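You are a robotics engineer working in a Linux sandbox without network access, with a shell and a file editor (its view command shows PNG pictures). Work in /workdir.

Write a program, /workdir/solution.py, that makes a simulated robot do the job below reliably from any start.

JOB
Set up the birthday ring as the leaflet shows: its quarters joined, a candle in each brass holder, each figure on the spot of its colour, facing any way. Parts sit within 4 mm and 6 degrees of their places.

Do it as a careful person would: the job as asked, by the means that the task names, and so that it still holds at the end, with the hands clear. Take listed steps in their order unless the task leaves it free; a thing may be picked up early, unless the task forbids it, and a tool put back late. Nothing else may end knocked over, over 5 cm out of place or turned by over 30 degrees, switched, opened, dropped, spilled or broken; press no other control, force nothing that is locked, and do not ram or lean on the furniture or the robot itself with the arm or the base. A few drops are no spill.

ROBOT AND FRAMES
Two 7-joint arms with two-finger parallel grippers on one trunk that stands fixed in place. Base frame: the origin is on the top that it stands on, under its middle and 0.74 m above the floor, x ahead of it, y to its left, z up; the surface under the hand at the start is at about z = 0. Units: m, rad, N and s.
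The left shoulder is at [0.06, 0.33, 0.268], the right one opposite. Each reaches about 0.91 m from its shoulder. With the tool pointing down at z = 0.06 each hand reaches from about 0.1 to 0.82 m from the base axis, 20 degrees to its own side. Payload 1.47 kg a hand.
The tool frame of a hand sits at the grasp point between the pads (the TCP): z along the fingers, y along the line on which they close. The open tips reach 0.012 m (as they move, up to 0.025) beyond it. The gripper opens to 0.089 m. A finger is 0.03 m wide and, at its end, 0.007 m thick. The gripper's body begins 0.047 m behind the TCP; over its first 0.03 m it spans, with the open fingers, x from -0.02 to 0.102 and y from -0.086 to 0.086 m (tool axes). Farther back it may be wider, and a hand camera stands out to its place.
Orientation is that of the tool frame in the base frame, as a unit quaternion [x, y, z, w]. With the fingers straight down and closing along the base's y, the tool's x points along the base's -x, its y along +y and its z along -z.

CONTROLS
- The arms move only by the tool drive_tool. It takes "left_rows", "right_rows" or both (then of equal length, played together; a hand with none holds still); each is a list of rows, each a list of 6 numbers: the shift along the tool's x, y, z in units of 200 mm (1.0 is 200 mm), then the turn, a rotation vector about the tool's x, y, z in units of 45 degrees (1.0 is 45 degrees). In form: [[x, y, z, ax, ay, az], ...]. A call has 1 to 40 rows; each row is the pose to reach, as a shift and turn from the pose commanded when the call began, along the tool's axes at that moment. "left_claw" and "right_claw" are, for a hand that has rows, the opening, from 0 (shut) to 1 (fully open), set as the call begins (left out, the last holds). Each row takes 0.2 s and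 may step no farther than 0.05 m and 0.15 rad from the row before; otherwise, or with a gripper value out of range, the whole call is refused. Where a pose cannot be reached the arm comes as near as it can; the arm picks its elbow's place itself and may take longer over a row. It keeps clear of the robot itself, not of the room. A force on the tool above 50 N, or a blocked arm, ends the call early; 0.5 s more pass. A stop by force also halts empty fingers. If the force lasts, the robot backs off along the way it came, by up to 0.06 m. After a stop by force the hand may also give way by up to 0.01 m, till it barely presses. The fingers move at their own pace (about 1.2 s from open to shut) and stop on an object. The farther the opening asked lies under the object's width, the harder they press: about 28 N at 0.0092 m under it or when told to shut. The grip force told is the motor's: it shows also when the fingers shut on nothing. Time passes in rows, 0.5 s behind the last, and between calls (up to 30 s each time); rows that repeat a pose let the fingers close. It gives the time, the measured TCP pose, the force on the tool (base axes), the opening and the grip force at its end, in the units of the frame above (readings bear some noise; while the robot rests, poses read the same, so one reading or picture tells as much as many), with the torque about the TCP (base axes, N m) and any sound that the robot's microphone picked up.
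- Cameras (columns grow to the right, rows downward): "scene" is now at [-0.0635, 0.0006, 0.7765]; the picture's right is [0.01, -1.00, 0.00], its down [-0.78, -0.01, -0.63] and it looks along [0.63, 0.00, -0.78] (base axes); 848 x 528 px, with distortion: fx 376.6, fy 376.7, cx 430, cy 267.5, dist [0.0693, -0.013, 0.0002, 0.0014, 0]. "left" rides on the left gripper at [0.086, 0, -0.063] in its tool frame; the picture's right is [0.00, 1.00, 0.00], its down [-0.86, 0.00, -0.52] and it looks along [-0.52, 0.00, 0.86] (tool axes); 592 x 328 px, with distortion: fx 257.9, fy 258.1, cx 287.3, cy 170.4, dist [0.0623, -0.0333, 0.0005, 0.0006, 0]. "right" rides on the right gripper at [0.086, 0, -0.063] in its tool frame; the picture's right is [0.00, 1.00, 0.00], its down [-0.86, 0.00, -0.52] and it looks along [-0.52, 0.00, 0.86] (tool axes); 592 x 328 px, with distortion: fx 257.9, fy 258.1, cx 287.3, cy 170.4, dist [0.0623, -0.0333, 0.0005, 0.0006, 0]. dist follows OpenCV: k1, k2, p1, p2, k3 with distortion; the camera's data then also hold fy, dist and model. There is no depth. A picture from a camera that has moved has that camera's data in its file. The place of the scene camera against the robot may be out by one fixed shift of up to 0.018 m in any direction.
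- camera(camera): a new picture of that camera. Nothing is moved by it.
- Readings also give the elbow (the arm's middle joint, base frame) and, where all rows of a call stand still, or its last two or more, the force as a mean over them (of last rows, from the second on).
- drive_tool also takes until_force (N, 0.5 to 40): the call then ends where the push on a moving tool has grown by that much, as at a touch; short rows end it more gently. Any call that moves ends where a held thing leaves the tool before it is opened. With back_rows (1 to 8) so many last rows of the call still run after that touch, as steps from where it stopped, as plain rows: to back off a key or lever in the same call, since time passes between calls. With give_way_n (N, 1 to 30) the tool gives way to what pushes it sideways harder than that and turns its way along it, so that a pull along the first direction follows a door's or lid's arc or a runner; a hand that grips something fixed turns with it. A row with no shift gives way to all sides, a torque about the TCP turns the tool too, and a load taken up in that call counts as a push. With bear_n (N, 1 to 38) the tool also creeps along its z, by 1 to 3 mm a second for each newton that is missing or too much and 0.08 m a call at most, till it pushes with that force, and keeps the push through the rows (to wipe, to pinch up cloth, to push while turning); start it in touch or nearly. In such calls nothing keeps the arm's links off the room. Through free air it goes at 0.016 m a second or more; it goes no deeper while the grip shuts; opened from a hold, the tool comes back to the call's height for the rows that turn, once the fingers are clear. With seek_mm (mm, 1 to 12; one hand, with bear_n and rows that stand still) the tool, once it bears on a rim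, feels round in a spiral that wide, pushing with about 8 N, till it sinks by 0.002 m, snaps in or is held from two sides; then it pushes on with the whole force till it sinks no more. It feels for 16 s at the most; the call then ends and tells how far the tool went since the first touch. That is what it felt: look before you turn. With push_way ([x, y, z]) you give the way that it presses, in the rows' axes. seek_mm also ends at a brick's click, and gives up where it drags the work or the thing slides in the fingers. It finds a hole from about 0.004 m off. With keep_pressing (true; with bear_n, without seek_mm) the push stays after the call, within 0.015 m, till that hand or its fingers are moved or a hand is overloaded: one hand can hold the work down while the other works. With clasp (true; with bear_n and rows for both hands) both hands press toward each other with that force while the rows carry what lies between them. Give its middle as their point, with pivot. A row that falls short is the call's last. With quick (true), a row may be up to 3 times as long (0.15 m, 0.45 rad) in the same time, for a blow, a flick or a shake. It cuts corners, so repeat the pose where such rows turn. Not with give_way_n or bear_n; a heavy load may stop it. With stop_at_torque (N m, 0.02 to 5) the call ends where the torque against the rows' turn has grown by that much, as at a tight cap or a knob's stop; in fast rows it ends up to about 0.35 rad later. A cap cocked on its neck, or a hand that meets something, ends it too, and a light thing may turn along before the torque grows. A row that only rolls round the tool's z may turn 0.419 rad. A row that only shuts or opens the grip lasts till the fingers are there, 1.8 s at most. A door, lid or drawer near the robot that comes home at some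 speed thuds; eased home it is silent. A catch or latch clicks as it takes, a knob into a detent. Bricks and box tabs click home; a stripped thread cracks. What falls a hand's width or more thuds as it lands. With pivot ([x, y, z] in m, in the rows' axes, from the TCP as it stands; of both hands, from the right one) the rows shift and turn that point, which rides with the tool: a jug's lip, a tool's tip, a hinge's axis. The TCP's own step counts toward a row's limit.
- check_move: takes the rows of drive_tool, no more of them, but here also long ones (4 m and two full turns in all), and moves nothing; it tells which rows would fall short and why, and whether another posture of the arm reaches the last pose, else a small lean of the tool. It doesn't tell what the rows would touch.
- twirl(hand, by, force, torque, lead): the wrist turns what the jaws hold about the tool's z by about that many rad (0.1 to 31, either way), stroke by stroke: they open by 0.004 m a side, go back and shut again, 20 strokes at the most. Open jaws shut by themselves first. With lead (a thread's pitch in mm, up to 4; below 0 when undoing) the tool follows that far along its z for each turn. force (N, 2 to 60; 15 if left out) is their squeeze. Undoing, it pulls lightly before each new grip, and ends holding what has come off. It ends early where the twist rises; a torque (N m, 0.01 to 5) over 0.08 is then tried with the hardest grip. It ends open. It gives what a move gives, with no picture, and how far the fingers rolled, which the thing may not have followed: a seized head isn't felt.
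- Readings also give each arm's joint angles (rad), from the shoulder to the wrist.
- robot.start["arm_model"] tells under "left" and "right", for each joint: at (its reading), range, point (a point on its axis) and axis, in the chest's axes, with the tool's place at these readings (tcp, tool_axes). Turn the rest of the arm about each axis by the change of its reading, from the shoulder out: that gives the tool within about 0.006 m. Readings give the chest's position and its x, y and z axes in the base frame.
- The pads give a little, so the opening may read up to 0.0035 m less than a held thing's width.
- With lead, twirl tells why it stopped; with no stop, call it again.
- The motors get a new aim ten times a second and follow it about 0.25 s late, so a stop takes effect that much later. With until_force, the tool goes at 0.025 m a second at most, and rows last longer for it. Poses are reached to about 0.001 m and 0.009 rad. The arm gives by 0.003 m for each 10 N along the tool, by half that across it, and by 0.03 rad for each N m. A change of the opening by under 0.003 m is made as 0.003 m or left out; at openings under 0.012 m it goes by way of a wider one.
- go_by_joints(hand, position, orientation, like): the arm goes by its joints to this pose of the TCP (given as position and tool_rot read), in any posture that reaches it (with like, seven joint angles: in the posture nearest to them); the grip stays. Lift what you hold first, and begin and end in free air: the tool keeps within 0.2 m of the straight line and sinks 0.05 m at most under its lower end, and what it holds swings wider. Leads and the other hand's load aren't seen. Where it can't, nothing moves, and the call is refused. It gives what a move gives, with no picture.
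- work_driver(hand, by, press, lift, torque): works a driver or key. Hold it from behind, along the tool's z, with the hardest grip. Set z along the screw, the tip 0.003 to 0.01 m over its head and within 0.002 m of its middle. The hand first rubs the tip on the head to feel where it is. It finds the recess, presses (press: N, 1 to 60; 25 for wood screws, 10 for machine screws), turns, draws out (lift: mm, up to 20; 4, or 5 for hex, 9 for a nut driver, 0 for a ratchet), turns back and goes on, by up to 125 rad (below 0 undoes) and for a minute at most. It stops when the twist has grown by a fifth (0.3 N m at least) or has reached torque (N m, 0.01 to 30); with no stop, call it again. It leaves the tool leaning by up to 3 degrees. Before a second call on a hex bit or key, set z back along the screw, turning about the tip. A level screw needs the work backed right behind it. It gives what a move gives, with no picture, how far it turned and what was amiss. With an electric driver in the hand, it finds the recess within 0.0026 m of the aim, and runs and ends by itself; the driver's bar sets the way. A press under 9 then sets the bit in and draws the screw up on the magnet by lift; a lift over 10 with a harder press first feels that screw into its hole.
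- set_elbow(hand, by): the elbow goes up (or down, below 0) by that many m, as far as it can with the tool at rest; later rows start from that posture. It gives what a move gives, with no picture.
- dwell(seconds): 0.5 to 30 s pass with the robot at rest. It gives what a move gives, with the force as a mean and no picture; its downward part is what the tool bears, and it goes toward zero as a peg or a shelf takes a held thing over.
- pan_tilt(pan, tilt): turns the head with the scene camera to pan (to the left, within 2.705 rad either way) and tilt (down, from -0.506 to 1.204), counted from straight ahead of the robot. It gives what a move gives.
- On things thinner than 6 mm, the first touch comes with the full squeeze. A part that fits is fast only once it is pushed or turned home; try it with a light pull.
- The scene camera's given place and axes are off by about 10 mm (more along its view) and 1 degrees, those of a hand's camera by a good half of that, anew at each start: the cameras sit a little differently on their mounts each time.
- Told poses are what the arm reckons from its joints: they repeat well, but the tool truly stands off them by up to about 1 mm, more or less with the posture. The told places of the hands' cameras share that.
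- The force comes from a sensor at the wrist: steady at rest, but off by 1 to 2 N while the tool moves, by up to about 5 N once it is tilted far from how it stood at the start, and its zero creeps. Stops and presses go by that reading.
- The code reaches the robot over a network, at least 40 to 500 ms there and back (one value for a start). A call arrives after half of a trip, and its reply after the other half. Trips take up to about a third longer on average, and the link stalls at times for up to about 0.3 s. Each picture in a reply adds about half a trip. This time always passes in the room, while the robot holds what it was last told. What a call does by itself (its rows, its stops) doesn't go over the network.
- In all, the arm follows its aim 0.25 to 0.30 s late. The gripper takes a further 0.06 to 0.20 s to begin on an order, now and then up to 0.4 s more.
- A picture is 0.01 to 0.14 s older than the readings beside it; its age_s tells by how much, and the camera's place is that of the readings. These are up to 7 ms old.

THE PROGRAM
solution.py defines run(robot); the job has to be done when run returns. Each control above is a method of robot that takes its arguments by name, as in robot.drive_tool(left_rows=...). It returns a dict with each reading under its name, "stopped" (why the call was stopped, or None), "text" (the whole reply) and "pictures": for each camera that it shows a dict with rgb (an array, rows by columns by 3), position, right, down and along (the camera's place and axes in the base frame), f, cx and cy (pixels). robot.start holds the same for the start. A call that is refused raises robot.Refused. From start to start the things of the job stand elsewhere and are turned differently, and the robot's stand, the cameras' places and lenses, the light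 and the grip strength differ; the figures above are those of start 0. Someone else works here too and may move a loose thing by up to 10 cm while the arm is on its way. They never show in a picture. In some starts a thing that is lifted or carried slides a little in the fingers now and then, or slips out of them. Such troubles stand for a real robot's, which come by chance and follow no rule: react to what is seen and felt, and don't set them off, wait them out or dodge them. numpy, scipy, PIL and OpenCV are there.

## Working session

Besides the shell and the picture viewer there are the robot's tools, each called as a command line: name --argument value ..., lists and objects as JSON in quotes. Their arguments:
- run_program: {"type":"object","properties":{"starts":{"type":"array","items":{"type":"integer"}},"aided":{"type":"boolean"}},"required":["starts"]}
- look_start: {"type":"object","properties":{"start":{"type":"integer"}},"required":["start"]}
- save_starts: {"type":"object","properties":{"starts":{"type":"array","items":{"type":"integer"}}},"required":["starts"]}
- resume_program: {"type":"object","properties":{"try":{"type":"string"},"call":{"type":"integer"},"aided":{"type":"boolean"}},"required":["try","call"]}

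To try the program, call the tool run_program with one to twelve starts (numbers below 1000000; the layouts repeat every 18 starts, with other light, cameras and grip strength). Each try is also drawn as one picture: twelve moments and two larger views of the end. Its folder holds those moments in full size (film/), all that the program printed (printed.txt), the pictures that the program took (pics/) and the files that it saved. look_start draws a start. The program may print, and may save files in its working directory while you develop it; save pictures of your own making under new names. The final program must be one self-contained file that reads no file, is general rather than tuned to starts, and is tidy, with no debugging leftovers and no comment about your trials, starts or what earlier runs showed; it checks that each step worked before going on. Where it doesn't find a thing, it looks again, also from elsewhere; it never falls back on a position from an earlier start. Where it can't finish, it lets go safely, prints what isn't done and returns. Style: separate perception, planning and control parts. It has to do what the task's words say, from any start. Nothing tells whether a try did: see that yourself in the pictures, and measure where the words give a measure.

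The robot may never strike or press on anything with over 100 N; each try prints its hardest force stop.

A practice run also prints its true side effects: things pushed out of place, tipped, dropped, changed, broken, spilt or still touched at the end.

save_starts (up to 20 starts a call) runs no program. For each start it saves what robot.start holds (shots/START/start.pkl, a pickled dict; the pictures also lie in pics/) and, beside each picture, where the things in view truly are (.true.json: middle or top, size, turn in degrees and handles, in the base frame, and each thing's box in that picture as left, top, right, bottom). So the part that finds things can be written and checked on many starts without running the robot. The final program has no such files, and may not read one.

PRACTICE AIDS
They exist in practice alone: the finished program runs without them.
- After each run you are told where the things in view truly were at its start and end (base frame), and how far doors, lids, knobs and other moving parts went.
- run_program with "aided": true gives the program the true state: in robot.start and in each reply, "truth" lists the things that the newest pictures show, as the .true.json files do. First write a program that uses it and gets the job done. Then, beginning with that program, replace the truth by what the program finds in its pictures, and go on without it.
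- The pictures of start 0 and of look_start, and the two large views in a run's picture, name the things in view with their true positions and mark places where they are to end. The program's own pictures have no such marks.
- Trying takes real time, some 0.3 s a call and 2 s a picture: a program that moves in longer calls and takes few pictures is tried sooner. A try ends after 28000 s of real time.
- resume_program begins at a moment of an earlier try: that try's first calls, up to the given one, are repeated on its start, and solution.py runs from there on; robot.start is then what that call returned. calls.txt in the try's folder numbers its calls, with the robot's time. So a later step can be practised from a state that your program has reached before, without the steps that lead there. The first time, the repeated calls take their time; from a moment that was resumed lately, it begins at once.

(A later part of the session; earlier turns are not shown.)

```bash
cd /workdir && cat src/m_handle.py src/n_job.py
```

```text
# =============================================================================
# Control: taking and putting
# =============================================================================

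HOVER = 6 * MM
SUNK = 4 * MM
MOST_SLIDE = 12 * MM


class Handler:
    """Carries out planned moves by sight and by touch."""

    def __init__(self, pilot, planner, scene):
        self.pilot, self.planner, self.scene = pilot, planner, scene

    def take(self, move):
        """Grips a part and lifts it; returns False if a look shows that the plan doesn't fit it."""
        arm, part, grasp, way = move.arm, move.part, move.grasp, move.pick.way
        self.pilot.travel(arm, way[-1], grasp.opening, move.pick.posture)
        try:
            way = self._approach(arm, part, way)
            if way:
                self._grip(arm, part, grasp, way[0])
        finally:
            if not arm.load:
                self._retreat(arm, way or move.pick.way)
        if way and not arm.feel([way[2], way[-1]], force=15):
            raise Mishap(f"the {part.kind} is caught")
        return bool(way)

    def drag(self, move):
        """Bears on a lying part with the fingertips and draws it along the table; it is then looked for anew."""
        arm, part, way = move.arm, move.part, move.pick.way
        shift = (move.release.way[0] - way[0])[:3, 3]
        self.pilot.travel(arm, way[-1], move.grasp.opening, move.pick.posture)
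        try:
            way = self._approach(arm, part, way)
            if way:
                if not arm.feel([shifted(way[0], HOVER * UP)]) or arm.feel([shifted(way[0], -HOVER * UP)], 2 * MM):
                    raise Mishap(f"the fingertips did not meet the {part.kind} where they should")
                arm.press(10, shift, until_force=12)
                part.T, way = shifted(part.T, shift), move.release.way
                part.forget()
        finally:
            self._retreat(arm, way or move.pick.way)

    def _approach(self, arm, part, way):
        """Goes down to a part with a look from afar and one from near; returns the way, or None if it is off."""
        for level in (self._outlook(arm, way, part.middle), 2):
            if level < len(way) - 1 and not arm.feel([way[level]]):
                raise Mishap(f"something is in the way above the {part.kind}")
            planned, middle = part.T, part.middle
            self._watch(arm, [part])
            shift, turn = difference(planned, part.T, middle)
            if shift > 3 * MM or turn > 8 * DEG:
                return None
            way = [part.T @ inverse(planned) @ T for T in way]
        return [arm.aim @ inverse(arm.view.tool) @ T for T in way]

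    def _grip(self, arm, part, grasp, tool):
        """Feels the fingers down beside a part and closes them on it."""
        if not (arm.feel([shifted(tool, 4 * MM * UP)]) and arm.feel([tool], 2 * MM)):
            if arm.T[2, 3] - tool[2, 3] > 3 * MM:
                raise Mishap(f"the fingers met something beside the {part.kind}")
            arm.go([shifted(arm.aim, 1 * MM * UP)])
        arm.set_gap(0)
        arm.load, arm.grasp, part.placed = part, grasp, False
        if not (-4.5 * MM < arm.gap - grasp.width < 2.5 * MM
                and (self._measure_load(arm, 0) or self.scene.hides(part, arm.view))):
            arm.load = None
            arm.set_gap(grasp.opening)
            raise Mishap(f"the fingers did not close on the {part.kind} as they should")

    def put(self, arm, seat, release):
        """Brings the held part into its seat, lets go and looks at the result."""
        part, way, slack = arm.load, release.way, MOST_SLIDE
        self.pilot.travel(arm, way[-1], posture=release.posture)
        if part.kind in QUARTERS and seat.hosts:
            self._watch(arm, seat.hosts)
        if not arm.feel([shifted(way[0], max(seat.depth + HOVER, 0.015) * UP)]):
            arm.feel([shifted(arm.aim, HOVER * UP)])
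        for attempt in range(6):
            tool, way = self._hover(arm, seat, way, slack)
            height = self._lower(arm, seat, tool, attempt)
            if height < SUNK or not seat.depth:
                break
            excess = height - seat.depth
            if 1.8 * MM < abs(excess) < MOST_SLIDE and (attempt == 0 or excess > 0) and part.kind not in QUARTERS:
                arm.grasp = Grasp(inverse(shifted(arm.T @ inverse(arm.grasp.T), -excess * UP)) @ arm.T, arm.grasp.width)
                height, slack = height - excess, 0
            arm.feel([shifted(arm.T, (max(seat.depth - height, 0) + HOVER / 2) * UP)], 5 * MM, 10)
        else:
            raise Mishap(f"the {part.kind} does not go in")
        sunk = arm.T @ inverse(arm.grasp.T)
        part.T, arm.load = shifted(sunk, -height * UP), None
        arm.drive([arm.T], arm.grasp.opening)
        way = [shifted(T, arm.aim[:3, 3] - way[0][:3, 3]) for T in way]
        self._retreat(arm, way[:self._outlook(arm, way, part.middle) + 1])
        self._watch(arm, [*seat.hosts, part])

    def _hover(self, arm, seat, way, slack):
        """Brings the held part right over its seat; returns the tool's pose in the seat and the way there."""
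        part = arm.load
        for _ in range(4):
            if not self._measure_load(arm, slack) and seat.final:
                raise Mishap(f"the {part.kind} does not sit in the fingers as it should")
            self._compare(arm, seat.hosts)
            tool = (seat.T if part.kind in QUARTERS else aligned(part.T, seat.T)) @ arm.grasp.T
            shift, turn = difference(way[0], tool, way[0][:3, 3])
            if shift > 5 * MM or turn > 5 * DEG:
                way = self.planner.way_into(arm, tool)
                if not way:
                    raise Mishap(f"the {part.kind} has shifted too far in the fingers")
            above = shifted(arm.aim @ inverse(arm.view.tool) @ tool, (seat.depth + HOVER / 2) * UP)
            near = np.linalg.norm((above - arm.aim)[:2, 3]) < 4 * MM and difference(above, arm.aim, UP)[1] < 4 * DEG
            if not arm.feel([shifted(above, (0 if near else HOVER / 2) * UP)], 5 * MM):
                arm.feel([shifted(arm.aim, HOVER / 2 * UP)])
            if near:
                return tool, way
        raise Mishap(f"the {part.kind} could not be brought over its place")

    def _lower(self, arm, seat, tool, attempt):
        """Lowers the held part as far as it goes; returns how far above its seat it then is."""
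        def height():
            return arm.T[2, 3] - tool[2, 3]

        def sink():
            arm.feel([shifted(arm.aim, -(height() + 8 * MM) * UP)], 2.5 * MM)

        quarter = arm.load.kind in QUARTERS
        if seat.depth and not quarter:
            arm.press(20, give_way_n=1)
        else:
            sink()
        if seat.depth and height() > seat.depth - 4 * MM and attempt % 2:
            arm.press(2, seek_mm=4)
        if SUNK < height() < seat.depth - 4 * MM:
            arm.press(15, give_way_n=1)
        for _ in range(4 if quarter and seat.final else 0):
            if height() < 2.5 * MM or not self._draw_off_board(arm, seat, height()):
                break
            sink()
        return height()

    def _draw_off_board(self, arm, seat, height):
        """Draws a quarter aside, with those that it has joined, if it may lie on a board's edge; returns if so."""
        low = height < BOARD_HEIGHT + 1.5 * MM
        board = self.scene.furniture["quarter board" if low else "peg board"]
        if (board.T is None or (seat.hosts and not low)
                or np.linalg.norm(board.offsets(apply(seat.T, arm.load.shape.corners)), axis=1).min() > 8 * MM):
            return False
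        arm.feel([shifted(arm.T, (max(board.shape.corners[:, 2].max() - height, 0) + 1.5 * MM) * UP)], force=10)
        arm.feel([shifted(arm.aim, 2 * MM * unit(board.offsets(seat.T[:3, 3])))], force=6)
        return True

    def set_down(self, arm):
        """Frees the hand of its load: at a free spot if it can, otherwise where it is."""
        arm.feel([shifted(arm.aim, 0.03 * UP)], force=10)
        plan = self.planner.plan_rest(arm)
        if plan:
            try:
                self.put(arm, *plan)
            except Mishap:
                pass
        if arm.load:
            part = arm.load
            arm.feel([pose(np.r_[arm.aim[:2, 3], 0.025], arm.aim[:3, :3])], 5 * MM)
            part.T, arm.load = arm.T @ inverse(arm.grasp.T), None
            part.forget()
            arm.set_gap(arm.grasp.opening)
            arm.feel([shifted(arm.aim, 0.08 * UP)])

    @staticmethod
    def _outlook(arm, way, point):
        """The last pose of a way from which the camera has a point well in its picture."""
        return max([index for index in range(3, len(way)) if arm.view.would_frame(way[index], point)]
                   or [len(way) - 1])

    @staticmethod
    def _retreat(arm, way):
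        arm.feel([T for T in (way[2], way[-1]) if T[2, 3] > arm.aim[2, 3]] or [way[-1]], force=10)

    def _measure_load(self, arm, slack):
        """Looks at how the held part sits in the fingers; returns whether that could be made out."""
        part, view = arm.load, arm.look()
        held = fit_held(view, part.shape, inverse(arm.grasp.T), slack, self.scene.known([part]))
        if held is not None:
            arm.grasp, part.T = Grasp(inverse(held), arm.grasp.width), view.tool @ held
        return held is not None

    def _watch(self, arm, parts):
        arm.look()
        self._compare(arm, parts)

    def _compare(self, arm, parts):
        """Measures these parts in the hand's last picture, and checks that the others are still there."""
        for part in self.scene.update([arm.view], parts, arm.load):
            if part in parts or not arm.load:
                raise Mishap(f"the {part.kind} is not where it was")


# =============================================================================
# The job
# =============================================================================

STEPS = (("blue",), ("red", "green"), ("yellow",), ("holder",), ("star", "boat", "tree", "lighthouse"),
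         ("house", "four", "heart", "fish"), ("candle",))
# How far a part may be off its seat, sideways, upwards and by its turn: to count as
# sitting in it at all, and to be left as it is.
SEATED = (6 * MM, 5 * MM, 12 * DEG)
NEAT = {"quarter": (2 * MM, 3.5 * MM, 1.2 * DEG), "peg": (4 * MM, 3.5 * MM, 6 * DEG)}
MOST_TRIES, MOST_INSPECTIONS = 12, 12


class Job:
    """Works through the leaflet's steps, always from what the cameras last showed."""

    def __init__(self, robot):
        self.scene = Scene()
        self.pilot = Pilot(robot, self.scene)
        self.lookout = Lookout(self.pilot, self.scene)
        self.planner = Planner(self.scene, self.pilot.arms)
        self.handler = Handler(self.pilot, self.planner, self.scene)
        self.tries = dict.fromkeys(self.scene.parts, 0)
        self.redone = dict.fromkeys(self.scene.parts, 0)
        self.missing, self.inspections = set(), 0

    def build(self):
        self.lookout.first_survey()
        self.take_stock()
        while self.inspections < MOST_INSPECTIONS:
            move = self.choose_move()
            if not move:
                self.inspect()
                move = self.choose_move()
                if not move:
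                    break
            settled = [part for part in self.scene.parts if part.placed and part is not move.part]
            self.attempt(move)
            self.take_stock([move.part] if move.part.kind in QUARTERS else [])
            if not all(part.placed for part in settled):
                self.inspect()

    def inspect(self):
        """Looks at the whole ring and takes stock of it afresh."""
        self.inspections, self.missing = self.inspections + 1, set()
        self.lookout.inspect(self.planner.site)
        self.take_stock(self.scene.parts)

    def attempt(self, move):
        """Carries out a move and clears up after a mishap."""
        self.tries[move.part] += 1
        try:
            if not move.grasp.width:
                self.handler.drag(move)
            elif self.handler.take(move):
                self.handler.put(move.arm, move.seat, move.release)
        except Mishap as mishap:
            print(f"Trouble: {mishap}.")
            self.planner.failed_picks.append(move.pick.way[0])
            point = move.arm.aim[:3, 3] * (1, 1, 0)
            self.free_hand(move.arm)
            if not set(self.scene.lost()) - self.missing:
                self.lookout.search_near(point)

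    def free_hand(self, arm):
        try:
            if arm.load:
                self.handler.set_down(arm)
        except Mishap as mishap:
            print(f"Trouble: {mishap}.")

    def find_lost(self):
        """Searches for lost things: where they were last seen, then everywhere."""
        for wide in (False, True, False, True):
            lost = [thing for thing in self.scene.lost() if thing not in self.missing]
            if lost and wide:
                self.lookout.search_everywhere()
            for thing in [] if wide else lost:
                if thing.T is None and thing.last_seen is not None:
                    self.lookout.search_near(thing.last_seen * (1, 1, 0))
        self.missing = set(self.scene.lost())

    def take_stock(self, doubted=()):
        """Works out which parts are in their places; the doubted ones have to sit neatly."""
        self.find_lost()
        scene, planner = self.scene, self.planner
        for part in scene.parts:
            part.placed = False
        blue = scene.of_kind("blue")[0]
        if planner.site is None or (blue.T is not None and not planner.adopt_site(blue)):
            planner.choose_site()
        for part in (part for step in STEPS for part in scene.parts if part.kind in step and part.T is not None):
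            seats = seats_for(scene, part, planner.site)
            misfits = [np.abs(seat.misfit(part)) for seat in seats]
            part.placed = any((misfit < SEATED).all() for misfit in misfits)
            if part.placed and part in doubted and self.redone[part] < 2 and not scene.riders(part):
                neat = NEAT["quarter" if part.kind in QUARTERS else "peg"]
                part.placed = part is blue or any((misfit < neat).all() for misfit in misfits)
                self.redone[part] += not part.placed
            if not part.placed:
                scene.settle(part)
            elif part.kind == "holder":
                # Brass is hard to tell from wax and yellow wood, so the hole tells a holder's pose best.
                part.T = seats[np.argmin([misfit[0] for misfit in misfits])].T

    def choose_move(self):
        """The next move: lying parts are stood up while there is room, then come the leaflet's steps."""
        open_parts = [part for part in self.scene.parts
                      if part.T is not None and not part.placed and self.tries[part] < MOST_TRIES]
        if not any(part.placed for part in self.scene.parts):
            lying = [part for part in open_parts if not part.upright]
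            move = self.cheapest(lying, self.planner.set_aside)
            if move:
                return move
        for step in STEPS:
            move = self.cheapest([part for part in open_parts if part.kind in step], self.planner.next_move)
            if move:
                return move
        return None

    def cheapest(self, parts, plan):
        """The cheapest of the parts' moves or, if something is in its way, the move that clears that."""
        moves = []
        for move in filter(None, map(plan, parts)):
            moves.append(move)
            if move.cost < 3:
                break
        for move in sorted(moves, key=lambda move: move.cost):
            keep_off = []
            while move and move.blockers and len(keep_off) < 4:
                blocker = move.blockers[0]
                keep_off.append(move.low_points)
                move = self.tries[blocker] < MOST_TRIES and self.planner.set_aside(blocker, np.concatenate(keep_off))
            if move and not move.blockers:
                return move
        return None

    def finish(self):
        """Frees the hands, takes them clear and tells what isn't done."""
        for arm in self.pilot.arms if self.scene.things() else ():
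            self.free_hand(arm)
            try:
                self.pilot.park(arm)
            except Mishap as mishap:
                print(f"Trouble: {mishap}.")
        undone = [part.kind + (" quarter" if part.kind in QUARTERS else "")
                  for part in self.scene.parts if not part.placed]
        print("Not in place: " + ", ".join(undone) + "." if undone else "The birthday ring is set up.")


def run(robot):
    job = Job(robot)
    try:
        job.build()
    except (Mishap, robot.Refused) as reason:
        print(f"Cannot go on: {reason}.")
    job.finish()
```

```bash
cd /workdir && cat endpics.py && ls runs | tail -30 && python endpics.py 031 0 4 v/e1.png && python endpics.py 031 4 8 v/e2.png && python endpics.py 031 8 12 v/e3.png; cat t50.py
```

```text
import cv2,glob,sys,numpy as np,json
run=sys.argv[1]; lo,hi=int(sys.argv[2]),int(sys.argv[3]); out=sys.argv[4]
ds=sorted(glob.glob(f'runs/{run}_start*'),key=lambda d:int(d.split('start')[1]))[lo:hi]
rows=[]
for d in ds:
    fs=sorted(glob.glob(d+'/pics/*right.png'),key=lambda f:int(f.split('/')[-1].split('_')[0]))[-5:]
    ims=[cv2.imread(f) for f in (fs[0],fs[2],fs[4])]
    im=np.hstack(ims); cv2.putText(im,d.split('start')[1],(6,24),0,0.9,(0,0,0),4); cv2.putText(im,d.split('start')[1],(6,24),0,0.9,(255,255,255),2); rows.append(im)
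cv2.imwrite(out,np.vstack(rows))
026_start108
026_start109
026_start110
026_start111
026_start113
026_start114
026_start117
026_start119
026_start120
026_start122
026_start123
026_start125
027_start111
028_start111
029_start111
030_start111
031_start130
031_start131
031_start132
031_start133
031_start134
031_start135
031_start136
031_start137
031_start138
031_start139
031_start140
031_start141
032_start114
033_start114
"""random fallen parts: can the planner bring them home? python t50.py SEED COUNT KINDCLASS [v]"""
from t_plan import *
import re
RUNS=sorted(glob.glob('runs/026_start*'))
_C={}
def moves(run):
    if run not in _C:
        snaps=pickle.load(open(run+'/snaps.pkl','rb'))
        M={int(m[1]):m[2] for l in open(run+'/log.txt') if (m:=re.match(r'\[(\d+)\] MOVE (\w+)',l)) and 'FINAL' in l}
        _C[run]=[(s,M[s['call']]) for s in snaps if s['call'] in M]
    return _C[run]
def job_of(sn):
    sc=Scene()
    for t,row in zip((*sc.furniture.values(),*sc.parts),sn['things']): t.T,t.placed=row
    J=Job.__new__(Job); J.scene=sc; J.arms=[FakeArm(h,sn['start']) for h in('left','right')]
    J.planner=Planner(sc,J.arms); J.planner.site=sn['site']; J.tries=dict.fromkeys(sc.parts,0); J.redone=dict.fromkeys(sc.parts,0); J.find_lost=lambda:None; J.missing=set()
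    return J
def case(seed,cls):
    rng=np.random.default_rng(seed); run=RUNS[rng.integers(len(RUNS))]
    opts=[(s,k) for s,k in moves(run) if (k==cls or (cls=='figure' and k in FIGURES))]
    sn,kind=opts[rng.integers(len(opts))]; J=job_of(sn); sc=J.scene
    ps=[p for p in sc.of_kind(kind) if not p.placed and p.T is not None]; p=ps[rng.integers(len(ps))]; origin=p.middle.copy(); goal=J.planner.site[:3,3]
    for _ in range(2000):
        # near where it was lifted, or somewhere on its way
        c=origin+(goal-origin)*rng.random()*(rng.random()<0.4)+rng.normal(size=3)*0.025
        att=rot_z(rng.random()*2*np.pi)@lying_attitude(kind,pose(axes=rot_x(rng.choice([-1,1])*1.5)))
        T=pose(c*(1,1,0)-(att@p.shape.middle)*(1,1,0),att); T[2,3]-=apply(T,p.shape.corners)[:,2].min()
        m=apply(T,p.shape.middle)
        if np.linalg.norm(sc.furniture['table'].offsets(m,0.008))>0: continue
        for name,h in (('peg board',0.0202),('quarter board',0.009)):
            if np.linalg.norm(sc.furniture[name].offsets(m,0.008))==0: T[2,3]+=h
        g=Surroundings(sc,[p]).measure(p.shape,T,{})
        if min(g.values())>-1e-4: p.T=T; return run,J,p
def solve(J,p,verbose=False):
    out=[]
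    for n in range(7):
        m=J.cheapest([p],J.planner.next_move)
        if not m: return False,out
        out.append(m); J.tries[m.part]+=1
        if verbose: print('    ',desc(m))
        m.part.T=m.release.way[0]@inverse(m.grasp.T); J.take_stock()
        if p.placed: return True,out
    return False,out
def where(J,p):
    sc=J.scene; P=apply(p.T,p.shape.corners); g=Surroundings(sc,[p]).measure(p.shape,shifted(p.T,0.0*UP),{},far=0.05)
    return f'{p.kind} {p.middle.round(3)} yaw{np.arctan2(p.T[1,2],p.T[0,2])/DEG:.0f} '+' '.join(f'{t.kind}{"*"*t.placed}:{d*1000:.0f}' for t,d in g.items() if d<0.03 and t.kind!='table')
if __name__=='__main__':
    cls=sys.argv[3]; bad=[]; N=0; t00=time.time()
    seeds=range(int(sys.argv[1]),int(sys.argv[1])+int(sys.argv[2])) if ',' not in sys.argv[1] else [int(s) for s in sys.argv[1].split(',') if s]
    for seed in seeds:
        run,J,p=case(seed,cls); w=where(J,p); t=time.time(); ok,ms=solve(J,p,'v' in sys.argv); N+=1
        if not ok: bad.append(seed)
        if not ok or 'v' in sys.argv or time.time()-t>20: print(seed,run[-3:],'ok' if ok else 'STUCK',len(ms),w,f'{time.time()-t:.0f}s',flush=True)
    print(cls,len(bad),'of',N,','.join(map(str,bad)),f'{time.time()-t00:.0f}s')
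```

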